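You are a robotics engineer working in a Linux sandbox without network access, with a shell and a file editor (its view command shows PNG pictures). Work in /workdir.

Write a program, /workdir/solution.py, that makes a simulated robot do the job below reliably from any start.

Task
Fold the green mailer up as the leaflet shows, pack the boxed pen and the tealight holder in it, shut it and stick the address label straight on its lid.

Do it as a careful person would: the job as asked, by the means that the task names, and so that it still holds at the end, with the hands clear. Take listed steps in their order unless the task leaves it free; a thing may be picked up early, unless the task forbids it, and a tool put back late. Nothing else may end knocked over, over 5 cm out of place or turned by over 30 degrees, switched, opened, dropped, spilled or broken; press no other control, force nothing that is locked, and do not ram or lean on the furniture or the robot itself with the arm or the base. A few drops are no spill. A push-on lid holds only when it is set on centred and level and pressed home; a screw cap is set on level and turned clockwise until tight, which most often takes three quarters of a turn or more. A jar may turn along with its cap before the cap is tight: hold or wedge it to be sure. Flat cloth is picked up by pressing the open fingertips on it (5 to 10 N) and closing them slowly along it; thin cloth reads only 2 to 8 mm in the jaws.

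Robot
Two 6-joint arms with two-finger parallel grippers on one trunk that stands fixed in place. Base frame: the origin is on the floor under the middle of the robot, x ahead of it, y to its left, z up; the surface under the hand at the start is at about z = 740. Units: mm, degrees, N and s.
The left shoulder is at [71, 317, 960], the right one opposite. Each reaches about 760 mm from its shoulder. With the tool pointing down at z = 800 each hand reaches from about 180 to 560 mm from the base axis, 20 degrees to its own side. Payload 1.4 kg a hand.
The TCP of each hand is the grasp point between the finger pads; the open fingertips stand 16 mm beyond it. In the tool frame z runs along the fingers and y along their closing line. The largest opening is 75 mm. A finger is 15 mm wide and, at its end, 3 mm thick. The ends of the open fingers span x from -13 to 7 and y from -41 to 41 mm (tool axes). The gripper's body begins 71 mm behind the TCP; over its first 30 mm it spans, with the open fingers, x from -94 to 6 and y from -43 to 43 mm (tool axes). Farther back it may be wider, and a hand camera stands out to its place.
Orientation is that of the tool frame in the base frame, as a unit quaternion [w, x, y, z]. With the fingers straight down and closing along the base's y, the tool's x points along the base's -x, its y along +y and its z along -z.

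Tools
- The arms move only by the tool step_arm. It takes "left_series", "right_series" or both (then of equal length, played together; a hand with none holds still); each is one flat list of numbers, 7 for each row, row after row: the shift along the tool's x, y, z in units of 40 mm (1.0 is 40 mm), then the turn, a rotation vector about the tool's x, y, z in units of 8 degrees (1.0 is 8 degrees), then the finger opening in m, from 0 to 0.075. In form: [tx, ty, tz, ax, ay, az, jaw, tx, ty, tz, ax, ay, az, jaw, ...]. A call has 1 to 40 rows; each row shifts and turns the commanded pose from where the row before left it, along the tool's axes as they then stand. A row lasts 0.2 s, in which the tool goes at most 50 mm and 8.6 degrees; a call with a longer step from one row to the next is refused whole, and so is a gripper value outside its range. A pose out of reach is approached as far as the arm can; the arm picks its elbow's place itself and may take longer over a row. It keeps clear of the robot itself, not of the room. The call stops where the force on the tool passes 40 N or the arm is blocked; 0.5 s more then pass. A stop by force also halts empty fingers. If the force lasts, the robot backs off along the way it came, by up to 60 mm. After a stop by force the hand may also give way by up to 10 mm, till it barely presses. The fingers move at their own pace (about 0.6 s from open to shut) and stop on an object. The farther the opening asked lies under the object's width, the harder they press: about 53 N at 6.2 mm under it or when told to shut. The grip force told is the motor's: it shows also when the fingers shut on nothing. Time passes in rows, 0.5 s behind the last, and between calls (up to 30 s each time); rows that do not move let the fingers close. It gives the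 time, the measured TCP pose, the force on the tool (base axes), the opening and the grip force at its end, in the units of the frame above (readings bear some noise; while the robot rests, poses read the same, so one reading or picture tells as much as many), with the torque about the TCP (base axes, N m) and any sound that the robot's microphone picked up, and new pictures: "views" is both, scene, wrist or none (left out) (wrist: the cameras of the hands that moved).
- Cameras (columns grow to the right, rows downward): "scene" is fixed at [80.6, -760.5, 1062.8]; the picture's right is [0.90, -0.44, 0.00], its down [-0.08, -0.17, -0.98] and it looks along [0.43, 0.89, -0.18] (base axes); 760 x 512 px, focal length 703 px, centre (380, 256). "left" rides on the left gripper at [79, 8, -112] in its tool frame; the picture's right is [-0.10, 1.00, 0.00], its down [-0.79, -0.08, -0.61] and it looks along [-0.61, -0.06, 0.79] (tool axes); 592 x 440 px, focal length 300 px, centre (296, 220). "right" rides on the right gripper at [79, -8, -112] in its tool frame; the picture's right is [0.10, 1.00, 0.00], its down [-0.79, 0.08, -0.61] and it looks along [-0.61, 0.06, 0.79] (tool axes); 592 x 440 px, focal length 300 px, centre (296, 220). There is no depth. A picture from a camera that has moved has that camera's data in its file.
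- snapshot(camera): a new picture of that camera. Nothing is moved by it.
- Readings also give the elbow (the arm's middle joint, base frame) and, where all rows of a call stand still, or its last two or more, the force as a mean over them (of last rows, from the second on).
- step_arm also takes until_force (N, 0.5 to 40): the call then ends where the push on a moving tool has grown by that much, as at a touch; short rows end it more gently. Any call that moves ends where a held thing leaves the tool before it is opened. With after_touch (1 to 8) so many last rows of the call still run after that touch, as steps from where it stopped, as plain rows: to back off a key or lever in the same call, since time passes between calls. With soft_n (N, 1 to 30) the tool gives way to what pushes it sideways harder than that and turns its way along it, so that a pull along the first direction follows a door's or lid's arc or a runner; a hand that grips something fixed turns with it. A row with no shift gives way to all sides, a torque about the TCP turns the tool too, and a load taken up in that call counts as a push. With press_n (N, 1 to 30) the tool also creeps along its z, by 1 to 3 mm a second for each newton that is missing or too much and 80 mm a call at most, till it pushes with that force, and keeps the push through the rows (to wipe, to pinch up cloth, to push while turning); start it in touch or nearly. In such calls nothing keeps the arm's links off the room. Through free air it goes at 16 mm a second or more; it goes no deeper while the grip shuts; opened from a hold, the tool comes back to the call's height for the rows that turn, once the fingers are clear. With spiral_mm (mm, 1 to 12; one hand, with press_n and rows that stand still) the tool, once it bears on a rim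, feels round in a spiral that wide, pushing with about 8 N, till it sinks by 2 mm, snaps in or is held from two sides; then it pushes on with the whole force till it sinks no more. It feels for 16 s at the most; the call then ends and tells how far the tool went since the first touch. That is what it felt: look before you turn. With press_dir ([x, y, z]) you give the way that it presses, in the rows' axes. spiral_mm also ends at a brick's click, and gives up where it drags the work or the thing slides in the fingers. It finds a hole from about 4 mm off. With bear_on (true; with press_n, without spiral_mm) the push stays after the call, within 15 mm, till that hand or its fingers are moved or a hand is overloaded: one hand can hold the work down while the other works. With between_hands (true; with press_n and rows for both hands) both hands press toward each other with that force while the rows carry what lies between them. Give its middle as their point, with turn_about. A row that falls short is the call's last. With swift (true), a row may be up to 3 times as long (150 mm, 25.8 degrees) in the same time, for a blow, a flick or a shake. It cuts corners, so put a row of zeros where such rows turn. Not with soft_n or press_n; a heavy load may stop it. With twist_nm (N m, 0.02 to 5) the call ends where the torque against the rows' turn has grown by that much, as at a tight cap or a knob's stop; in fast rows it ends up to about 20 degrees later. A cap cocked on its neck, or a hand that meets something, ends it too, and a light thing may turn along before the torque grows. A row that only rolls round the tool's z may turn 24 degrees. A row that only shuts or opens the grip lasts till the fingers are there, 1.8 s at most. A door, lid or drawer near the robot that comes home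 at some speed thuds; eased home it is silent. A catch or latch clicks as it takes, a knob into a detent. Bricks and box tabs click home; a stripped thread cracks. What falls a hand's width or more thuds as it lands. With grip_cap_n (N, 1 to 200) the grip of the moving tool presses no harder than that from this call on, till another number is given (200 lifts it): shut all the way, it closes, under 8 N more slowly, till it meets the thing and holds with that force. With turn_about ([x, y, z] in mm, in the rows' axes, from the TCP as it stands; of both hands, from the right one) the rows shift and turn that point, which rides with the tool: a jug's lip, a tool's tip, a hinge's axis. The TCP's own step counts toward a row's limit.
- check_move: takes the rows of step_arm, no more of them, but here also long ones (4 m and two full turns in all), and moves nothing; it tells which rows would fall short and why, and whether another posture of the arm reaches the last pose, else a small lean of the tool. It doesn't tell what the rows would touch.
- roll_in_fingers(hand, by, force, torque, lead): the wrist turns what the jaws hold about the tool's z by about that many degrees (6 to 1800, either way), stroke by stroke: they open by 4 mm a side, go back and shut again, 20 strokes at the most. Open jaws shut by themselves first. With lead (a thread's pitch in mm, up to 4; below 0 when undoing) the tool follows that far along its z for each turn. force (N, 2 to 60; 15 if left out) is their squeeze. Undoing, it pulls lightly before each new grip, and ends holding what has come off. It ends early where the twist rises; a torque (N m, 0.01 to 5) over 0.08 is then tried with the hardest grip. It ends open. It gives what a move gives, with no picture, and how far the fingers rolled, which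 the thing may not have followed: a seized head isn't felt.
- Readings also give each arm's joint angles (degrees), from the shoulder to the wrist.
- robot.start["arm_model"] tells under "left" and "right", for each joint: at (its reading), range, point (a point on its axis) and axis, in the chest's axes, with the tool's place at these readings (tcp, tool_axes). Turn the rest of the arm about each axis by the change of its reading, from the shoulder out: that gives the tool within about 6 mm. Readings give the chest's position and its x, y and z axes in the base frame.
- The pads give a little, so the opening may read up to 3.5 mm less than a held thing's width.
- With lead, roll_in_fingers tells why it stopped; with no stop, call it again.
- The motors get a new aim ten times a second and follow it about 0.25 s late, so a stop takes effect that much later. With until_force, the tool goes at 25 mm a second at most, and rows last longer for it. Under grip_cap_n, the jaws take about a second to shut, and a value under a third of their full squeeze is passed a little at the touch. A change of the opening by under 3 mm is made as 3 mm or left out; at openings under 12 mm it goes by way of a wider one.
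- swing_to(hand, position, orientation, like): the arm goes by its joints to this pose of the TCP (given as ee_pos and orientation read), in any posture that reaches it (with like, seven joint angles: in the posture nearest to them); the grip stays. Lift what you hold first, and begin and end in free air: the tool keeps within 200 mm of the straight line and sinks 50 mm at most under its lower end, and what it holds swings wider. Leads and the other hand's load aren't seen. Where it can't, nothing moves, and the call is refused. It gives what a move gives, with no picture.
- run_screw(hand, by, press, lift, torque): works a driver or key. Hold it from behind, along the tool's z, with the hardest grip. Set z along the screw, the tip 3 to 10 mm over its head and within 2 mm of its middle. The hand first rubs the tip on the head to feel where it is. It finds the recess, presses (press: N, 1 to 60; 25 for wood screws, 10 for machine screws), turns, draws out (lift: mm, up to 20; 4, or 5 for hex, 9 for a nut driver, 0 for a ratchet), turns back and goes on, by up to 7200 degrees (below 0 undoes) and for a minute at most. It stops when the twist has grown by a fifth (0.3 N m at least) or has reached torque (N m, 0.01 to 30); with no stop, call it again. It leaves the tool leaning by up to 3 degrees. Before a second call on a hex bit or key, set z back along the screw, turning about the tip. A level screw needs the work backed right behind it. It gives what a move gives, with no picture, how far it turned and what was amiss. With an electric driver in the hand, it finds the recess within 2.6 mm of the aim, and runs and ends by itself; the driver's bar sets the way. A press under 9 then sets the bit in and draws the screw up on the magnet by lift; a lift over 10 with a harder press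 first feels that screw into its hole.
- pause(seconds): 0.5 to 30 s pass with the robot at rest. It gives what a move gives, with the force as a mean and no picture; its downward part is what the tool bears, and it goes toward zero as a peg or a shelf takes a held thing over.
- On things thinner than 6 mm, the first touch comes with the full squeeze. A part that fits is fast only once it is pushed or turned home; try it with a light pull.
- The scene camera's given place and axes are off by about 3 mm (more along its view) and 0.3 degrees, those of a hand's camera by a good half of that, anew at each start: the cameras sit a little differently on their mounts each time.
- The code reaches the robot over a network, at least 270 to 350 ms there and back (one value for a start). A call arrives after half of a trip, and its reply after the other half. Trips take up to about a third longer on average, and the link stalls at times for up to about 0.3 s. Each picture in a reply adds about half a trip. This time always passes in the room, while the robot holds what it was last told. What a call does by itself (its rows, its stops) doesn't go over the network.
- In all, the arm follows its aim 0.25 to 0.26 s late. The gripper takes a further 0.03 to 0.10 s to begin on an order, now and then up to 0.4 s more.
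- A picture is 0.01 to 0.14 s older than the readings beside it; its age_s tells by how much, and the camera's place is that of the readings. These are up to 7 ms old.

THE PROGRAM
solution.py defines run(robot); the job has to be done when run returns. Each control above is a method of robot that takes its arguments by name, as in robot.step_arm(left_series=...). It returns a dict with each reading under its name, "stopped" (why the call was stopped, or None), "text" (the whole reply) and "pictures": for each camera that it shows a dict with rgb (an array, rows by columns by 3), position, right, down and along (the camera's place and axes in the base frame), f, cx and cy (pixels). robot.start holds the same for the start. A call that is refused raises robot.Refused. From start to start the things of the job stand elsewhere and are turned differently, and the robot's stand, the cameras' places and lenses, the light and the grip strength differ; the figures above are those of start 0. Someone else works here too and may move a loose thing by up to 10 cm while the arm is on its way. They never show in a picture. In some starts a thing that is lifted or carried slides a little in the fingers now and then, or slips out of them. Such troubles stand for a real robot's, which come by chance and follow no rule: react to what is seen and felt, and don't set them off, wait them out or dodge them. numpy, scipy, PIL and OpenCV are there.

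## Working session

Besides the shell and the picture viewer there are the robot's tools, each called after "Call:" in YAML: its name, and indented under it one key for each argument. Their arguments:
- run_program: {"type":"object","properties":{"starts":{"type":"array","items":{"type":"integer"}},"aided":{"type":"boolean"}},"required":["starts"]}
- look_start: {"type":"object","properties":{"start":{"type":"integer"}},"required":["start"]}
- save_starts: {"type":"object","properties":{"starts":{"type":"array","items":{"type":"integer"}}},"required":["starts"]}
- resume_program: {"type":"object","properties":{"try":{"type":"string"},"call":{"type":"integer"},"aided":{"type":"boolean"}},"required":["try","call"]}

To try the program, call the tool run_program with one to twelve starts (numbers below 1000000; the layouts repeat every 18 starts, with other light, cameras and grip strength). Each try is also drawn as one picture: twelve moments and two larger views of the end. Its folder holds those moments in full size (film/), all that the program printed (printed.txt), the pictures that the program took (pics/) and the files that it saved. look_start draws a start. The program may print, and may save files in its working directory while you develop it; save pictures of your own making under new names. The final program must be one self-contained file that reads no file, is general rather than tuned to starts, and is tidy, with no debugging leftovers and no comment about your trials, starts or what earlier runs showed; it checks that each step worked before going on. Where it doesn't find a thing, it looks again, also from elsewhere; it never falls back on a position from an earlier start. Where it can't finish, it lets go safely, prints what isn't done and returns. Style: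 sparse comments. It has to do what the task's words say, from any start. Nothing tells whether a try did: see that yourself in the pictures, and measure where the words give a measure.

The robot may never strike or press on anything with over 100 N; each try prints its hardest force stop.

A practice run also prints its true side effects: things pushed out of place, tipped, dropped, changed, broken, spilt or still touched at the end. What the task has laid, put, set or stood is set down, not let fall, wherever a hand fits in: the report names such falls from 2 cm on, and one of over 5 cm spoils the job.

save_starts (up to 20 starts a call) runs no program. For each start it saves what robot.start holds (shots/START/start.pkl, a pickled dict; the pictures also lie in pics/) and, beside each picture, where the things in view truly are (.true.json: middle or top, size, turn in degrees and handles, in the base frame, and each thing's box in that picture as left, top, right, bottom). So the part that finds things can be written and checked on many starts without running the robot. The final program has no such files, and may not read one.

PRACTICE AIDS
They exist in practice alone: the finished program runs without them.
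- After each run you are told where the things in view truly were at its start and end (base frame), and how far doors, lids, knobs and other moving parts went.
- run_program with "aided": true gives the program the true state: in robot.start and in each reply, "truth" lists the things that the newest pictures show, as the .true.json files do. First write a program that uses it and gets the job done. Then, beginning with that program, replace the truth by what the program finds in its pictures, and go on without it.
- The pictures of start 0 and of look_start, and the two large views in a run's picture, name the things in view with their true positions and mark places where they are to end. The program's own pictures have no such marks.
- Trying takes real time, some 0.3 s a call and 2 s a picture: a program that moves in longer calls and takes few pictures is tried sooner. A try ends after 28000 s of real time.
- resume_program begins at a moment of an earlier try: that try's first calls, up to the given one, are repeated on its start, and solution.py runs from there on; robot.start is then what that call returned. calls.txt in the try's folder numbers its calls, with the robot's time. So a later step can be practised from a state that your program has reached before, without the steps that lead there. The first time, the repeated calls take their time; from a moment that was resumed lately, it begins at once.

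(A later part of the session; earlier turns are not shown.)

```bash
cd /workdir && cat src/80_label.py
```

```text
# ---------------------------------------------------------------- the label
# Label frame: u to the right of its text, v to the top. A grasp is (u, v) of the fingertips and their heading, left of v.

LABEL_SPOT = pose((19, 0, 69.5))
LOOKOUT = touch((24, 20, 190), stance(-55, 16, -4)), 0, FREE
LAYING, DROOP = 32, 8
# Heading of the grasp, and how far the label turns as it comes down on one edge or the other.
VEER = [(20, 0), (42, -2.5), (53, -2.5), (64, 2.5), (120, 3)]


def heading(angle):
    return vec(-sind(angle), cosd(angle), 0)


def slanting(angle, slope):
    z, x = heading(angle) * cosd(slope) - UP * sind(slope), heading(angle + 90)
    return np.c_[x, np.cross(z, x), z]


def laying(grasp, z, ahead=0.5, jaw=0.0):
    """The label's far corner touches first and stays, while the hand sinks."""
    tips, way = vec(*grasp[:2], 0), heading(grasp[2])
    length = vec(32, 43, 0) @ np.abs(way) - tips @ way
    ahead += length - np.sqrt(length ** 2 - min(z, length * sind(LAYING + DROOP)) ** 2)
    target = LABEL_SPOT @ pose(R=rz(-ramp(grasp[2], VEER)[0]))
    return target @ touch(tips + z * UP + ahead * way, slanting(grasp[2], LAYING)), jaw, FREE


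def pinning(grasp):
    """Two stops at which the left hand holds the label down."""
    points = ramp(grasp[2], [(15, -5, 32, 0, 14), (70, -17, 28, -13, 8), (115, -23, -28, -21, -8)])
    return [(touch(apply(LABEL_SPOT, (u, v, 0)) * vec(-1, 1, 1), stance(-55, 14, -6)), 0, FREE)
            for u, v in (points[:2], points[2:])]


def dab(T):
    return [(shifted(T, UP * z), 0, -down * UP) for z, down in ((12, 0), (6, 0), (3, 0), (1, 3), (1, 6), (3, 1), (12, 0))]


def corner_grasp(angle, slope, depth):
    """The deeper the lower finger dips beside the feeder, the farther from it it has to stay."""
    return vec(31, -29.5 - 0.82 * depth, angle) + depth * heading(angle)


def feeder_way(rig, slant):
    """The lower finger goes under the label's free corner and lifts it: hover, way in, pinch, way up."""
    (angle, slope, depth), R = slant, slanting(*slant[:2])
    F, pinched = lying(rig.places[LABEL], DESK + FEEDER_TOP), corner_grasp(*slant) * vec(1, 1, 0)
    under = pinched + depth * (R[:, 2] - heading(angle))
    wide, before = (depth * sind(slope) + 9) / cosd(slope), under - 22 * heading(min(angle, 90))
    points = [before + UP * 45, before, under]
    points += [pinched + ahead * heading(angle) + z * UP for ahead, z in ((0, 3), (3, 15), (8, 38), (10, 93))]
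    return [(F @ touch(point, R, 0, -jaw / 2), jaw, FREE) for point, jaw in zip(points, [wide] * 3 + [0] * 4)]


def plan_label(rig, berth=0.0):
    """The heading, slope and depth at which the right hand best takes the label and lays it on the lid."""
    def cost(slant):
        T, grasp = np.array([stop[0] for stop in feeder_way(rig, slant)])[[0, 1, 2, 6]], corner_grasp(*slant)
        joints, margins = zip(*(joints_for('right', P, rig.track.error('right')) for P in T))
        read = arm_parts('right', np.array([chain('right', q)[0] for q in joints]), 35)
        balls = joined(read[:-1])
        body = min((block_distance(PLINTH, balls[..., :3]) - balls[..., 3]).min(), own_gap(read).min())
        room = rig.desk.distance(joined(arm_parts('right', T, 35)[2:-1])).min()
        at_box = Scene([laying(grasp + (0, 0, off), *at) for off in (-9, 9) for at in ((75,), (7, -40))],
                       [LOOKOUT], **SHUT_BOX)
        oddness = np.abs(slant - (55, 45, 15)) @ (1 / 50, 1 / 10, 1 / 3) + want(slant[0], 7, 95)
        return (want(12, 5, min(margins)) + want(12 + berth, 5, body) + want(5, 5, room)
                + at_box.cramped(rig, 'right') + oddness)

    return min(grid(np.arange(22.5, 106, 7.5), [45, 50, 56, 62], [15, 9]), key=cost)


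def on_feeder(rig, reach):
    before = rig.places[LABEL]
    place, found = LABEL.locate(rig.views(), rig.desk.wood, level(FEEDER_TOP), before, reach)
    if found:
        rig.places[LABEL] = vec(*place[:2], before[2] + (place[2] - before[2] + 90) % 180 - 90)
        enter(rig.desk, rig.places)
    return found


def find_label(rig):
    rig.travel('right', natural('right', vec(*np.maximum(rig.places[LABEL][:2], (330, -500)), 980), 5), 75, views='both')
    return on_feeder(rig, 200)


def take_label(rig):
    """Pinches the label's free corner and peels it off the feeder."""
    berth = 0
    for _ in range(7):
        before, slant = rig.places[LABEL], plan_label(rig, berth)
        rig.travel('right', *feeder_way(rig, slant)[0][:2], views='both')
        if not on_feeder(rig, 130):
            find_label(rig)
        elif np.linalg.norm(rig.places[LABEL] - before) < 12:
            way = feeder_way(rig, slant)
            try:
                rig.move('right', way[1:2])
                rig.settle('right')
                rig.move('right', way[2:3], 5)
            except FellShort:
                berth += 6
                rig.move('right', way[1::-1])
                continue
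            rig.slant = slant
            rig.move('right', way[3:4] * 3 + way[4:], 4, views='wrist')
            if not on_feeder(rig, 30):
                rig.arms['right'].load = [grid([-50, 0], [0], [30, 60], [22])]
                return
            rig.slant = None
    raise Failed('the label could not be taken from its feeder')


def return_label(rig):
    """Lays a label that is still in the hand back on its feeder."""
    way = feeder_way(rig, rig.slant)
    rig.travel('right', way[-1][0], 0, pace=0.6)
    rig.slant, rig.arms['right'].load = None, []
    rig.move('right', way[::-1], 5)


def in_hand(rig, grasp):
    """Measures how the label lies between the fingers."""
    T = rig.tool('right') @ pose(TIP)
    across, ahead = -T[:3, 0], cosd(DROOP) * T[:3, 2] - sind(DROOP) * T[:3, 1] * np.sign(T[2, 1])
    plane = pose(T[:3, 3], np.c_[across, ahead, np.cross(across, ahead)])
    rig.snap('left')
    place, found = LABEL.locate(rig.views('left'), rig.desk.wood, plane, rz(-grasp[2]) @ -vec(*grasp[:2], 0), 30, 0.6)
    if not found:
        raise Failed('the label is not seen in the hand')
    angle = grasp[2] + (90 - place[2] - grasp[2]) % 180 - 90
    return vec(*(rz(angle) @ -vec(*place[:2], 0))[:2], angle)


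def stick_label(rig):
    right, left = Hand(rig, 'right'), Hand(rig, 'left')
    if rig.slant is None:
        rig.park('left')
        take_label(rig)
    grasp = corner_grasp(*rig.slant)
    right.travel(laying(grasp, 75), pace=0.6)
    approach(left, LOOKOUT)
    for _ in range(2):
        right.move([laying(grasp, 65)])
        rig.settle('right')
        grasp = in_hand(rig, grasp)
    right.move([laying(grasp, 60)])
    rig.settle('right')
    rig.slant, rig.arms['right'].load = None, []
    right.move([laying(grasp, z) for z in (50, 45, 38, 32, 26, 20, 14, 8)], 5)
    first, second = pinning(grasp)
    left.travel(raised(first, 35, 0))
    left.move(dab(first[0]) + dab(second[0])[:-2], 8)
    right.move([raised(laying(grasp, 7, ahead), 5, 14) for ahead in (0.5, 0.5, 0.5, -8, -16, -28, -40)], 4)
    left.move([second, raised(second, 35, 0)])
    rig.park('right')


def on_the_lid(rig):
    """The label's place on the lid, if it is there."""
    approach(Hand(rig, 'left'), raised(LOOKOUT, -20, 60))
    return LABEL.locate(rig.views('left'), rig.desk.wood, rig.track.M @ LABEL_SPOT, (0, 0), 50)


def label(rig):
    place, found = on_the_lid(rig) if rig.slant is None and rig.labelling else (None, False)
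    if not found:
        rig.labelling = True
        stick_label(rig)
        place, found = on_the_lid(rig)
    if not found:
        raise Failed('the label is not on the lid')
    askew = (place[2] + 90) % 180 - 90
    points = apply(rig.track.M @ LABEL_SPOT @ lying((*place[:2], askew), 0), grid([-23, 0, 23], [35, 12, -12, -35], [0]))
    rig.travel('left', natural('left', points[0] + UP * 30, 16, 70), 0)
    for row in points.reshape(3, 4, 3):
        rig.move('left', [stop for point in row for stop in dab(natural('left', point, 16, 70))], 10)
    rig.move('left', [(natural('left', points[5] + UP * 120, 16, 70), 0, FREE)], 25)
    if abs(askew) > 6:
        print(f'Not done well: the label is {abs(askew):.0f} degrees askew')
```

```bash
cd /workdir && cat src/40_rig.py src/45_plan.py src/90_run.py
```

```text
# ---------------------------------------------------------------- moving the arms

LAG = vec(0.15, 0.34, 0.25, 0.22, 0.2, 0.2)
STIFFNESS = vec(80, 80, 80, 30, 25, 25)
PARK = {side: pose((300, 340 * SIDE[side], 950), rz(-20 * SIDE[side]) @ ry(-10) @ DOWN) for side in SIDE}


def touch(point, R, x=0.0, y=0.0):
    """The pose that brings the fingertips, or a spot beside them, to a point."""
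    return pose(np.asarray(point, float) - R @ (TIP + vec(x, y, 0)), R)


def eased(side, T, error):
    """The joint readings for a pose; at the end of its reach the hand leans a little about its fingertips."""
    for turns in [[FREE]] + [size * np.vstack([np.eye(3), -np.eye(3)]) for size in (2, 4, 6, 9, 12)]:
        options = [joints_for(side, T @ turn_about(TIP, turn), error) for turn in turns]
        joints, margin = max(options, key=lambda option: option[1])
        if margin > 0:
            return joints
    raise Failed(f'the {side} arm does not reach there')


class Arm:
    def __init__(self, side, reply):
        self.side, self.jaw, self.load = side, 75.0, []
        self.reset(reply)

    def reset(self, reply):
        self.command = read_pose(reply, self.side)
        self.joints = solve_arm(self.side, self.command)[0]
        self.lean, self.trim, self.push, self.rests = np.zeros(6), np.zeros(6), np.zeros(3), 0.2

    def rested(self, reply):
        """Where the free hand comes to rest tells what pose the robot is really aiming at."""
        self.rests += 1
        expected, found = chain(self.side, self.joints + self.trim)[0], read_pose(reply, self.side)
        nearer = blend(expected, found, max(0.15, 1 / self.rests, 1 - 3 / (apart(expected, found)[0] + 0.1)))
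        self.command = nearer @ inv(expected) @ self.command

    def lead_in(self, steps):
        joints, jaw, push = steps[0]
        return [(self.joints + s * (joints - self.joints), jaw, s * push) for s in (0.25, 0.5, 0.75)] + steps

    def row(self, joints, jaw, push):
        """Rows that take the joints there, allowing for their friction and for a push on something."""
        self.lean = np.clip(self.lean + (joints - self.joints) / 0.15, -1, 1)
        self.trim = self.trim * np.exp(-np.abs(joints - self.joints) / 10)
        self.joints, self.jaw, self.push = joints, jaw, push
        T, points, axes = chain(self.side, joints)
        torque = np.cross(axes, apply(T, TIP) - points) @ push / 1000
        goal = chain(self.side, joints + self.lean * LAG + self.trim + np.degrees(torque / STIFFNESS))[0]
        goal = blend(self.command, goal, 1 / max(1, *np.divide(apart(self.command, goal), (49, 8.4))))
        step, self.command = inv(self.command) @ goal, goal
        return list(step[:3, 3] / 40) + list(rotvec(step[:3, :3]) / 8) + [np.clip(jaw, 0, 75) / 1000]


class Rig:
    """The robot, moved by true poses. A way is a list of stops: pose, jaw opening and push."""

    def __init__(self, robot):
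        self.robot, self.reply = robot, robot.start
        self.arms = {side: Arm(side, self.reply) for side in SIDE}
        self.track, self.desk, self.places, self.clicks = Tracker(), None, {}, 0
        self.holder = self.taken_at = self.slant = self.labelling = None

    def read_joints(self, side):
        return solve_arm(side, read_pose(self.reply, side))[0]

    def tool(self, side):
        return true_pose(side, self.read_joints(side), self.track.error(side))

    def aim(self, side):
        return true_pose(side, self.arms[side].joints, self.track.error(side))

    def miss(self, side):
        return np.linalg.norm(apply(self.tool(side), TIP) - apply(self.aim(side), TIP))

    def slack(self, side):
        """A hard push that is not felt has been taken back by the robot."""
        push, felt = self.arms[side].push, self.reply[side + '_wrist_force']
        return np.linalg.norm(push) > 18 and self.miss(side) < 15 and -push @ felt < 0.35 * push @ push

    def gap(self, side):
        return self.reply[side + '_finger_gap']

    def parts(self, side):
        return arm_parts(side, self.tool(side), self.gap(side))

    def screens(self):
        """What may stand between a camera and the card, apart from the arms."""
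        plinth = grid([100, 172], np.linspace(-520, 520, 27), [780, 872], [0])
        feeder = grid([-60, 60], [-43, 99], [0, FEEDER_TOP], [3])
        return [plinth] + [moved(lying(self.places[LABEL]), feeder) for _ in range(LABEL in self.places)]

    def views(self, only=None):
        views = [View(name, picture) for name, picture in self.reply.get('pictures', {}).items() if only in (None, name)]
        for view in views:
            if view.name != 'scene':
                view.joints = self.read_joints(view.name)
                self.track.mount.setdefault(view.name, inv(read_pose(self.reply, view.name)) @ view.given)
            view.T = self.track.camera(view)
            for side in SIDE:
                view.hide(self.parts(side)[:3] if side == view.name else self.parts(side), view.clear)
            view.screened = view.clear.copy()
            view.hide(self.screens(), view.screened)
        return views

    def snap(self, *cameras):
        """Pictures from these cameras; those of the last move are used where there are any."""
        for camera in cameras:
            pictures = self.reply.get('pictures') or {}
            if camera not in pictures:
                self.reply = {**self.reply, 'pictures': {**pictures, **self.robot.snapshot(camera=camera)['pictures']}}
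        return self.views()

    def play(self, steps, watch=False, views=None, **options):
        """Plays lists of (joints, jaw, push), one for each arm that moves, in the same time."""
        count = max(len(s) for s in steps.values())
        steps = {side: [s[k] for k in np.rint(np.linspace(0, len(s) - 1, count)).astype(int)] for side, s in steps.items()}
        if self.holder and self.holder not in steps:
            arm = self.arms[self.holder]
            steps[self.holder] = [(arm.joints, arm.jaw, np.r_[-0.6 * push[:2], arm.push[2]])
                                  for _, _, push in steps[OTHER[self.holder]]]
        while count:
            before = [copy.copy(arm.__dict__) for arm in self.arms.values()]
            series = {side + '_series': [float(n) for step in s[:40] for n in self.arms[side].row(*step)]
                      for side, s in steps.items()}
            if views and count <= 40:
                series['views'] = views
            try:
                self.reply = self.robot.step_arm(**series, **options)
            except self.robot.Refused as refusal:
                for arm, state in zip(self.arms.values(), before):
                    arm.__dict__ = state
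                raise Failed(str(refusal))
            self.clicks += 'click' in self.reply['text']
            stopped = self.reply['stopped'] or 'the arm was blocked' * any(map(self.slack, steps))
            if stopped:
                # A stop takes both commands back to the measured poses, also that of a hand that only holds.
                for side, arm in self.arms.items():
                    if arm.push.any():
                        steps.setdefault(side, [(arm.joints, arm.jaw, arm.push)] * count)
                    arm.reset(self.reply)
                slip = re.search(r'row (\d+).*held thing left', stopped)
                if watch or not slip:
                    raise Failed(stopped)
                steps = {side: self.arms[side].lead_in(s[int(slip[1]) - 1:]) for side, s in steps.items()}
            elif 'short' in self.reply['text']:
                for side in steps:
                    self.arms[side].reset(self.reply)
                raise FellShort('a move fell short')
            else:
                steps = {side: s[40:] for side, s in steps.items()}
            count = max(len(s) for s in steps.values())

    def line(self, side, way, speed=12.0):
        """Steps along straight lines through the stops of a way."""
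        arm, error, offset = self.arms[side], self.track.error(side), pose(TIP)
        last, steps = (self.aim(side) @ offset, arm.jaw, arm.push), []
        for goal in [(T @ offset, jaw, vec(*push)) for T, jaw, push in way]:
            distance, angle = apart(last[0], goal[0])
            count = int(np.ceil(max(distance / speed, angle / 5, abs(goal[1] - last[1]) / 15,
                                    np.linalg.norm(goal[2] - last[2]) / 5, 1)))
            for s in np.arange(1, count + 1) / count:
                joints = eased(side, blend(last[0], goal[0], s) @ inv(offset), error)
                steps.append((joints, last[1] + s * (goal[1] - last[1]), last[2] + s * (goal[2] - last[2])))
            last = goal
        return steps

    def move(self, side, way, speed=12.0, **options):
        self.play({side: self.line(side, way, speed)}, **options)

    def grip(self, side, jaw, rows=3, **options):
        arm = self.arms[side]
        self.play({side: [(arm.joints, jaw, arm.push)] * rows}, **options)

    def let_go(self, side, jaw=30, back=0.0, up=0.0, **options):
        T, self.holder = self.aim(side), None if self.holder == side else self.holder
        away = shifted(T @ pose((0, 0, -back)), UP * up)
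        self.move(side, [(T, max(jaw / 2, self.arms[side].jaw), FREE), (T, jaw, FREE), (away, jaw, FREE)], **options)

    def settle(self, side, within=1.0):
        """Takes up what friction has left between the aim and the free hand."""
        arm = self.arms[side]
        for _ in range(3):
            if self.miss(side) < within:
                return
            arm.trim += np.clip(arm.joints - self.read_joints(side), -1.5, 1.5) * 0.8
            self.play({side: [(arm.joints, arm.jaw, arm.push)]})

    def room(self, side, T, jaw):
        """The least distance of an arm from everything known, for a pose or a stack of poses."""
        parts = arm_parts(side, T, jaw)
        balls = joined(parts[:-1] + [moved(T, load) for load in self.arms[side].load])
        things = self.desk.distance(balls) if self.desk else block_distance(PLINTH, balls[..., :3]) - balls[..., 3]
        gaps = [balls[..., 2] - balls[..., 3] - DESK, card_distance(self.track.frames(), balls), things]
        return np.min([np.min(gaps, 0).min(-1), between(balls, joined(self.parts(OTHER[side]))) - 14, own_gap(parts)], 0)

    def route(self, side, goal, jaw, berth):
        """Postures that take an arm to the goal through free air."""
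        error, start = self.track.error(side), self.aim(side)
        ends = (start, self.room(side, start, self.arms[side].jaw)), (goal, self.room(side, goal, jaw))

        def spare(a, b):
            distance, angle = apart(chain(side, a)[0], chain(side, b)[0])
            T = np.array([true_pose(side, q, error) for q in np.linspace(a, b, 3 + int(max(distance / 18, angle / 8)))[1:]])
            need = [room - 2 + berth / 180 * np.linalg.norm(T[:, :3, 3] - E[:3, 3], axis=1) for E, room in ends]
            return (self.room(side, T, jaw) - np.minimum(np.min(need, 0), berth)).min()

        def retreats(T):
            away = unit(arm_base(side) - T[:3, 3])
            poses = [shifted(T, UP * 60), T @ pose((0, 0, -70)), shifted(T, UP * 130), T @ pose((0, 0, -140)),
                     shifted(T, vec(0, SIDE[side] * 90, 90)), shifted(T, away * 90 + UP * 70)]
            return [q for q, margin in (joints_for(side, P, error) for P in poses) if margin > 1]

        nodes = [self.arms[side].joints, eased(side, goal, error), solve_arm(side, PARK[side])[0]]
        nodes += retreats(start) + retreats(goal)
        weights, known = vec(6, 5, 4, 2, 2, 1), {}
        cost = np.array([[20 + np.linalg.norm((a - b) * weights) for b in nodes] for a in nodes])
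        while True:
            before, path = dijkstra(cost, indices=0, return_predecessors=True)[1], [1]
            while path[0] != 0:
                path.insert(0, before[path[0]])
            fresh = [leg for leg in zip(path[:-1], path[1:]) if leg not in known]
            if not fresh:
                return [nodes[k] for k in path]
            for i, k in fresh:
                known[i, k] = known[k, i] = spare(nodes[i], nodes[k])
                cost[i, k] = cost[k, i] = cost[i, k] + (known[i, k] < 0) * (3000 - 500 * known[i, k])

    def travel(self, side, goal, jaw=None, pace=1.0, **options):
        """Where the robot keeps an arm from going on, it is tried with a wider berth."""
        jaw = self.arms[side].jaw if jaw is None else jaw
        for berth in (18, 40, 70):
            postures, steps = self.route(side, goal, jaw, berth), []
            for a, b in zip(postures[:-1], postures[1:]):
                poses = [chain(side, q)[0] for q in np.linspace(a, b, 9)]
                distance, angle = 8 * np.max([apart(A, B) for A, B in zip(poses[:-1], poses[1:])], axis=0)
                count = int(np.ceil(max(distance / 40, angle / 7, 0.01) / pace))
                steps += [(q, jaw, FREE) for q in np.linspace(a, b, count + 1)[1:]]
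            with contextlib.suppress(FellShort):
                self.play({side: steps + steps[-1:]}, **options)
                return self.arms[side].rested(self.reply)
        raise Failed(f'the {side} arm finds no way there')

    def park(self, *sides):
        for side in sides:
            if apart(self.aim(side), PARK[side])[0] > 40:
                self.travel(side, PARK[side])


def stance(camera, out=0.0, back=0.0):
    """Fingers down; the camera sticks out toward an angle, and the tool leans outward and back."""
    return rot((-back, out, 0)) @ rz(camera) @ rx(180)


def natural(side, point, lean, spin=0.0, inward=0.0):
    """The fingers at a point, pointing down and away from the shoulder."""
    way = point - arm_base(side)
    return touch(point, rz(atan2d(way[1], way[0]) - inward * SIDE[side]) @ ry(-lean) @ rz(spin * SIDE[side]) @ DOWN)


def backed(stop, by, jaw):
    return stop[0] @ pose((0, 0, -by)), jaw, FREE


def raised(stop, by, jaw):
    return shifted(stop[0], UP * by), jaw, FREE


def mirrored(side, T):
    return vec(OUT[side], 1, 1, 1)[:, None] * T * vec(1, OUT[side], 1, 1)


class Hand:
    """A hand led in the mailer's frame as the right one would be; the left one does the mirror image."""

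    def __init__(self, rig, side):
        self.rig, self.side = rig, side

    @property
    def other(self):
        return Hand(self.rig, OTHER[self.side])

    def travel(self, stop, **options):
        self.rig.travel(self.side, self.rig.track.M @ mirrored(self.side, stop[0]), stop[1], **options)

    def steps(self, way, speed=12.0, places=None):
        frames = lying([self.rig.track.place] * len(way) if places is None else places)
        return self.rig.line(self.side, [(M @ mirrored(self.side, T), jaw, M[:3, :3] @ (vec(OUT[self.side], 1, 1) * push))
                                         for M, (T, jaw, push) in zip(frames, way)], speed)

    def move(self, way, speed=12.0, places=None, **options):
        """With places, the hand takes the mailer along to one for each stop."""
        self.rig.play({self.side: self.steps(way, speed, places)}, **options)
        if places is not None:
            self.rig.track.x[PLACE] = places[-1]

    def press(self, way, most, speed=6.0):
        """Goes on stop by stop till the hand pushes that hard."""
        with contextlib.suppress(Failed):
            for stop in way:
                self.move([stop], speed)
                if np.linalg.norm(self.rig.reply[self.side + '_wrist_force']) > most:
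                    return

    def check_hold(self, what, least=1.0):
        if self.rig.gap(self.side) < least:
            raise Failed(f'the {self.side} hand has not got the {what}')
# ---------------------------------------------------------------- where to work

PLACES = grid(np.arange(280, 521, 20), np.arange(-220, 221, 20), np.arange(-150, 16, 7.5))
NEARBY = grid(*[np.arange(-14, 15, 7)] * 2, np.arange(-5, 6, 2.5))
OUTLINE = np.vstack([RIM[::4, :3]] + [panel.corners for panel in PANELS])
OUTLINE_PANEL = np.concatenate([RIM_PANEL[::4]] + [np.full(len(panel.corners), k) for k, panel in enumerate(PANELS)])
BASE_CORNERS = grid([-HALF_U, HALF_U], [-HALF_V, HALF_V], [0], [0])


def leeway(rig, side, T, jaw, push):
    """Room round an arm. The command for a push downward lies lower and nearer to the robot, and needs room too."""
    parts, toward = arm_parts(side, T, jaw), (arm_base(side) - T[:, None, :3, 3]) * vec(1, 1, 0)
    balls = joined(parts[:-1])
    beyond = push[2] * (1.8 * UP - 2.2 * toward / np.linalg.norm(toward, axis=-1, keepdims=True))
    gaps = np.minimum(rig.desk.distance(balls), block_distance(PLINTH, balls[..., :3] + beyond) - balls[..., 3])
    return np.minimum(gaps.min(-1), own_gap(parts) + 2 * min(push[2], 0))


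class Scene:
    """A moment of the work: stops of the worker and its helper, and the folds as if the worker were the right hand.
    With a share under 1, the mailer is only so far on its way to the place; one that may sway wants more room."""

    def __init__(self, work=(), helper=(), share=1.0, sway=0.3, **folds):
        self.work, self.helper, self.share, self.sway, self.frames = work, helper, share, sway, shaped(**folds)

    def hands(self, side):
        return [(hand, [(mirrored(hand, T), jaw, push) for T, jaw, push in stops])
                for hand, stops in ((side, self.work), (OTHER[side], self.helper)) if len(stops)]

    def reach(self, rig, side, M):
        return sum(want(13, 4.5, np.min([solve_arm(hand, M @ T)[1] for T, _, _ in stops], 0))
                   for hand, stops in self.hands(side))

    def footing(self, rig, side, M):
        rim = on_panels(self.frames, OUTLINE, OUTLINE_PANEL) * vec(OUT[side], 1, 1)
        room = rig.desk.distance(moved(M, np.c_[rim, np.zeros(len(rim))])).min(-1)
        tips = [(*apply(T, TIP), 12) for _, stops in self.hands(side) for T, _, _ in stops if apply(T, TIP)[2] < 5]
        borne = moved(M, np.vstack([BASE_CORNERS] + tips))
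        return bool(self.share) * (want(11, 3.5, room) + self.sway * want(0, 35, room)
                                   + want(0, 6, (borne[..., 0] - borne[..., 3]).min(-1) - rig.desk.edge))

    def things(self, rig, side, M):
        return sum(want(10, 5, np.min([leeway(rig, hand, M @ T, jaw, push) for T, jaw, push in stops], 0))
                   for hand, stops in self.hands(side))

    def arms(self, rig, side, M):
        arms = [[arm_parts(hand, M @ T, jaw) for T, jaw, _ in stops] for hand, stops in self.hands(side)]
        links = [moved(np.linalg.inv(M), joined(parts[6:])) * vec(OUT[side], 1, 1, 1) for arm in arms for parts in arm]
        cost = want(2, 6, card_distance(self.frames, joined(links)).min(-1)) if links else 0.0
        if len(arms) == 2:
            gaps = [between(joined(a[i:]), joined(b[k:])) for a in arms[0] for b in arms[1] for i, k in ((6, 2), (2, 6))]
            cost += want(28, 7, np.min(gaps, 0))
        return cost

    def cramped(self, rig, side):
        return sum(test(rig, side, rig.track.M[None])[0] for test in (self.reach, self.things, self.arms))


def off_by(place, goal):
    return np.linalg.norm((place - goal) * vec(1, 1, 3), axis=-1)


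def want(need, scale, got):
    return np.exp(np.minimum((need - got) / scale, 12))


def on_the_way(stops=(), by_helper=False, **folds):
    return [Scene(*(((), stops) if by_helper else (stops, ())), share, **folds) for share in np.linspace(0, 1, 7)]


def best_place(rig, side, scenes, ways=([],), origin=None):
    """How cramped these scenes are with the mailer at the best place for them, that place, and the best way there."""
    origin = rig.track.place if origin is None else origin

    def total(test, scenes, places):
        return sum(test(scene, rig, side, lying(origin + scene.share * (places - origin))) for scene in scenes)

    def best(places):
        cost = off_by(places, origin) / 150 + 2.5 * (off_by(places, origin) > 0)
        for test, count in ((Scene.reach, 2000), (Scene.footing, 800), (Scene.things, 200), (Scene.arms, 2)):
            elsewhere = off_by(places, origin) > 0
            cost = cost + total(test, scenes, places) + [total(test, way, places) * elsewhere for way in ways]
            keep = np.argsort(cost.min(0))[:count]
            places, cost = places[keep], cost[:, keep]
        return cost[:, 0], places

    cost, places = best(np.vstack([origin, *(place + NEARBY for place in best(PLACES)[1])]))
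    return cost.min(), places[0], cost.argmin()


def detour(rig, goal, carrier=None):
    """The next place on a way that takes the mailer, and the hand that carries it, past everything to the goal."""
    holds = [[(mirrored(side, inv(rig.track.M) @ rig.aim(side)), 0, FREE)] if side == carrier else []
             for side in ('right', 'left')]
    scene, start, via = Scene(*holds, **rig.track.folds), rig.track.place, np.vstack([goal, PLACES])
    via = via[off_by(via, start) + off_by(via, goal) < off_by(start, goal) + (150 if carrier else 250)]
    path = [a + share * (b - a) for a, b in ((start, via), (via, goal)) for share in np.linspace(0.2, 1, 7)]
    tests = scene.footing, scene.reach, scene.things
    cost = np.max([sum(test(rig, 'right', lying(places)) for test in tests) for places in path], 0)
    return via[np.argmin(cost + (off_by(via, start) + off_by(via, goal)) / 100 + (off_by(via, goal) > 0))]
# ---------------------------------------------------------------- the job


def pack_pen(rig):
    arrange(rig, [('left', pack_scenes() + shut_scenes())], OPEN_BOX, [side_hold])
    pack(rig, PEN)


STEPS = [('find the things', survey), ('raise the back wall', raise_back), ('raise the front wall', raise_front),
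         ('fold the first side wall', first_side), ('fold the second side wall', second_side),
         ('pack the pen', pack_pen), ('pack the tealight holder', lambda rig: pack(rig, TEALIGHT)),
         ('shut the lid', close_lid), ('stick on the label', label), ('clear the hands', lambda rig: rig.park(*SIDE))]


def withdraw(rig):
    """Lets go of everything but the label, and takes the hands away."""
    rig.holder = None
    with contextlib.suppress(Failed):
        put_back(rig)
    for side in SIDE:
        jaw = 0 if side == 'right' and rig.slant is not None else min(rig.gap(side) + 25, 75)
        for back, up in ((55, 0), (30, 40), (0, 55), (0, 0)) * bool(apart(rig.aim(side), PARK[side])[0] > 40):
            with contextlib.suppress(Failed):
                rig.let_go(side, jaw, back, up, grip_cap_n=200)
                break
    for side in 2 * list(SIDE):
        with contextlib.suppress(Failed):
            rig.park(side)


def attempt(rig, step, tries=4):
    for k in range(tries):
        try:
            if k and rig.desk and rig.slant is None:
                review(rig)
            return step(rig)
        except (Failed, ValueError) as trouble:
            print('Trouble:', trouble)
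            withdraw(rig)
    raise Failed


def run(robot):
    rig = Rig(robot)
    for k, (_, step) in enumerate(STEPS):
        try:
            attempt(rig, step)
        except Failed:
            with contextlib.suppress(Failed):
                if rig.slant is not None:
                    return_label(rig)
            withdraw(rig)
            print('Not done:', '; '.join(name for name, _ in STEPS[k:]))
            return
    print('The mailer is packed, shut and labelled.')
```

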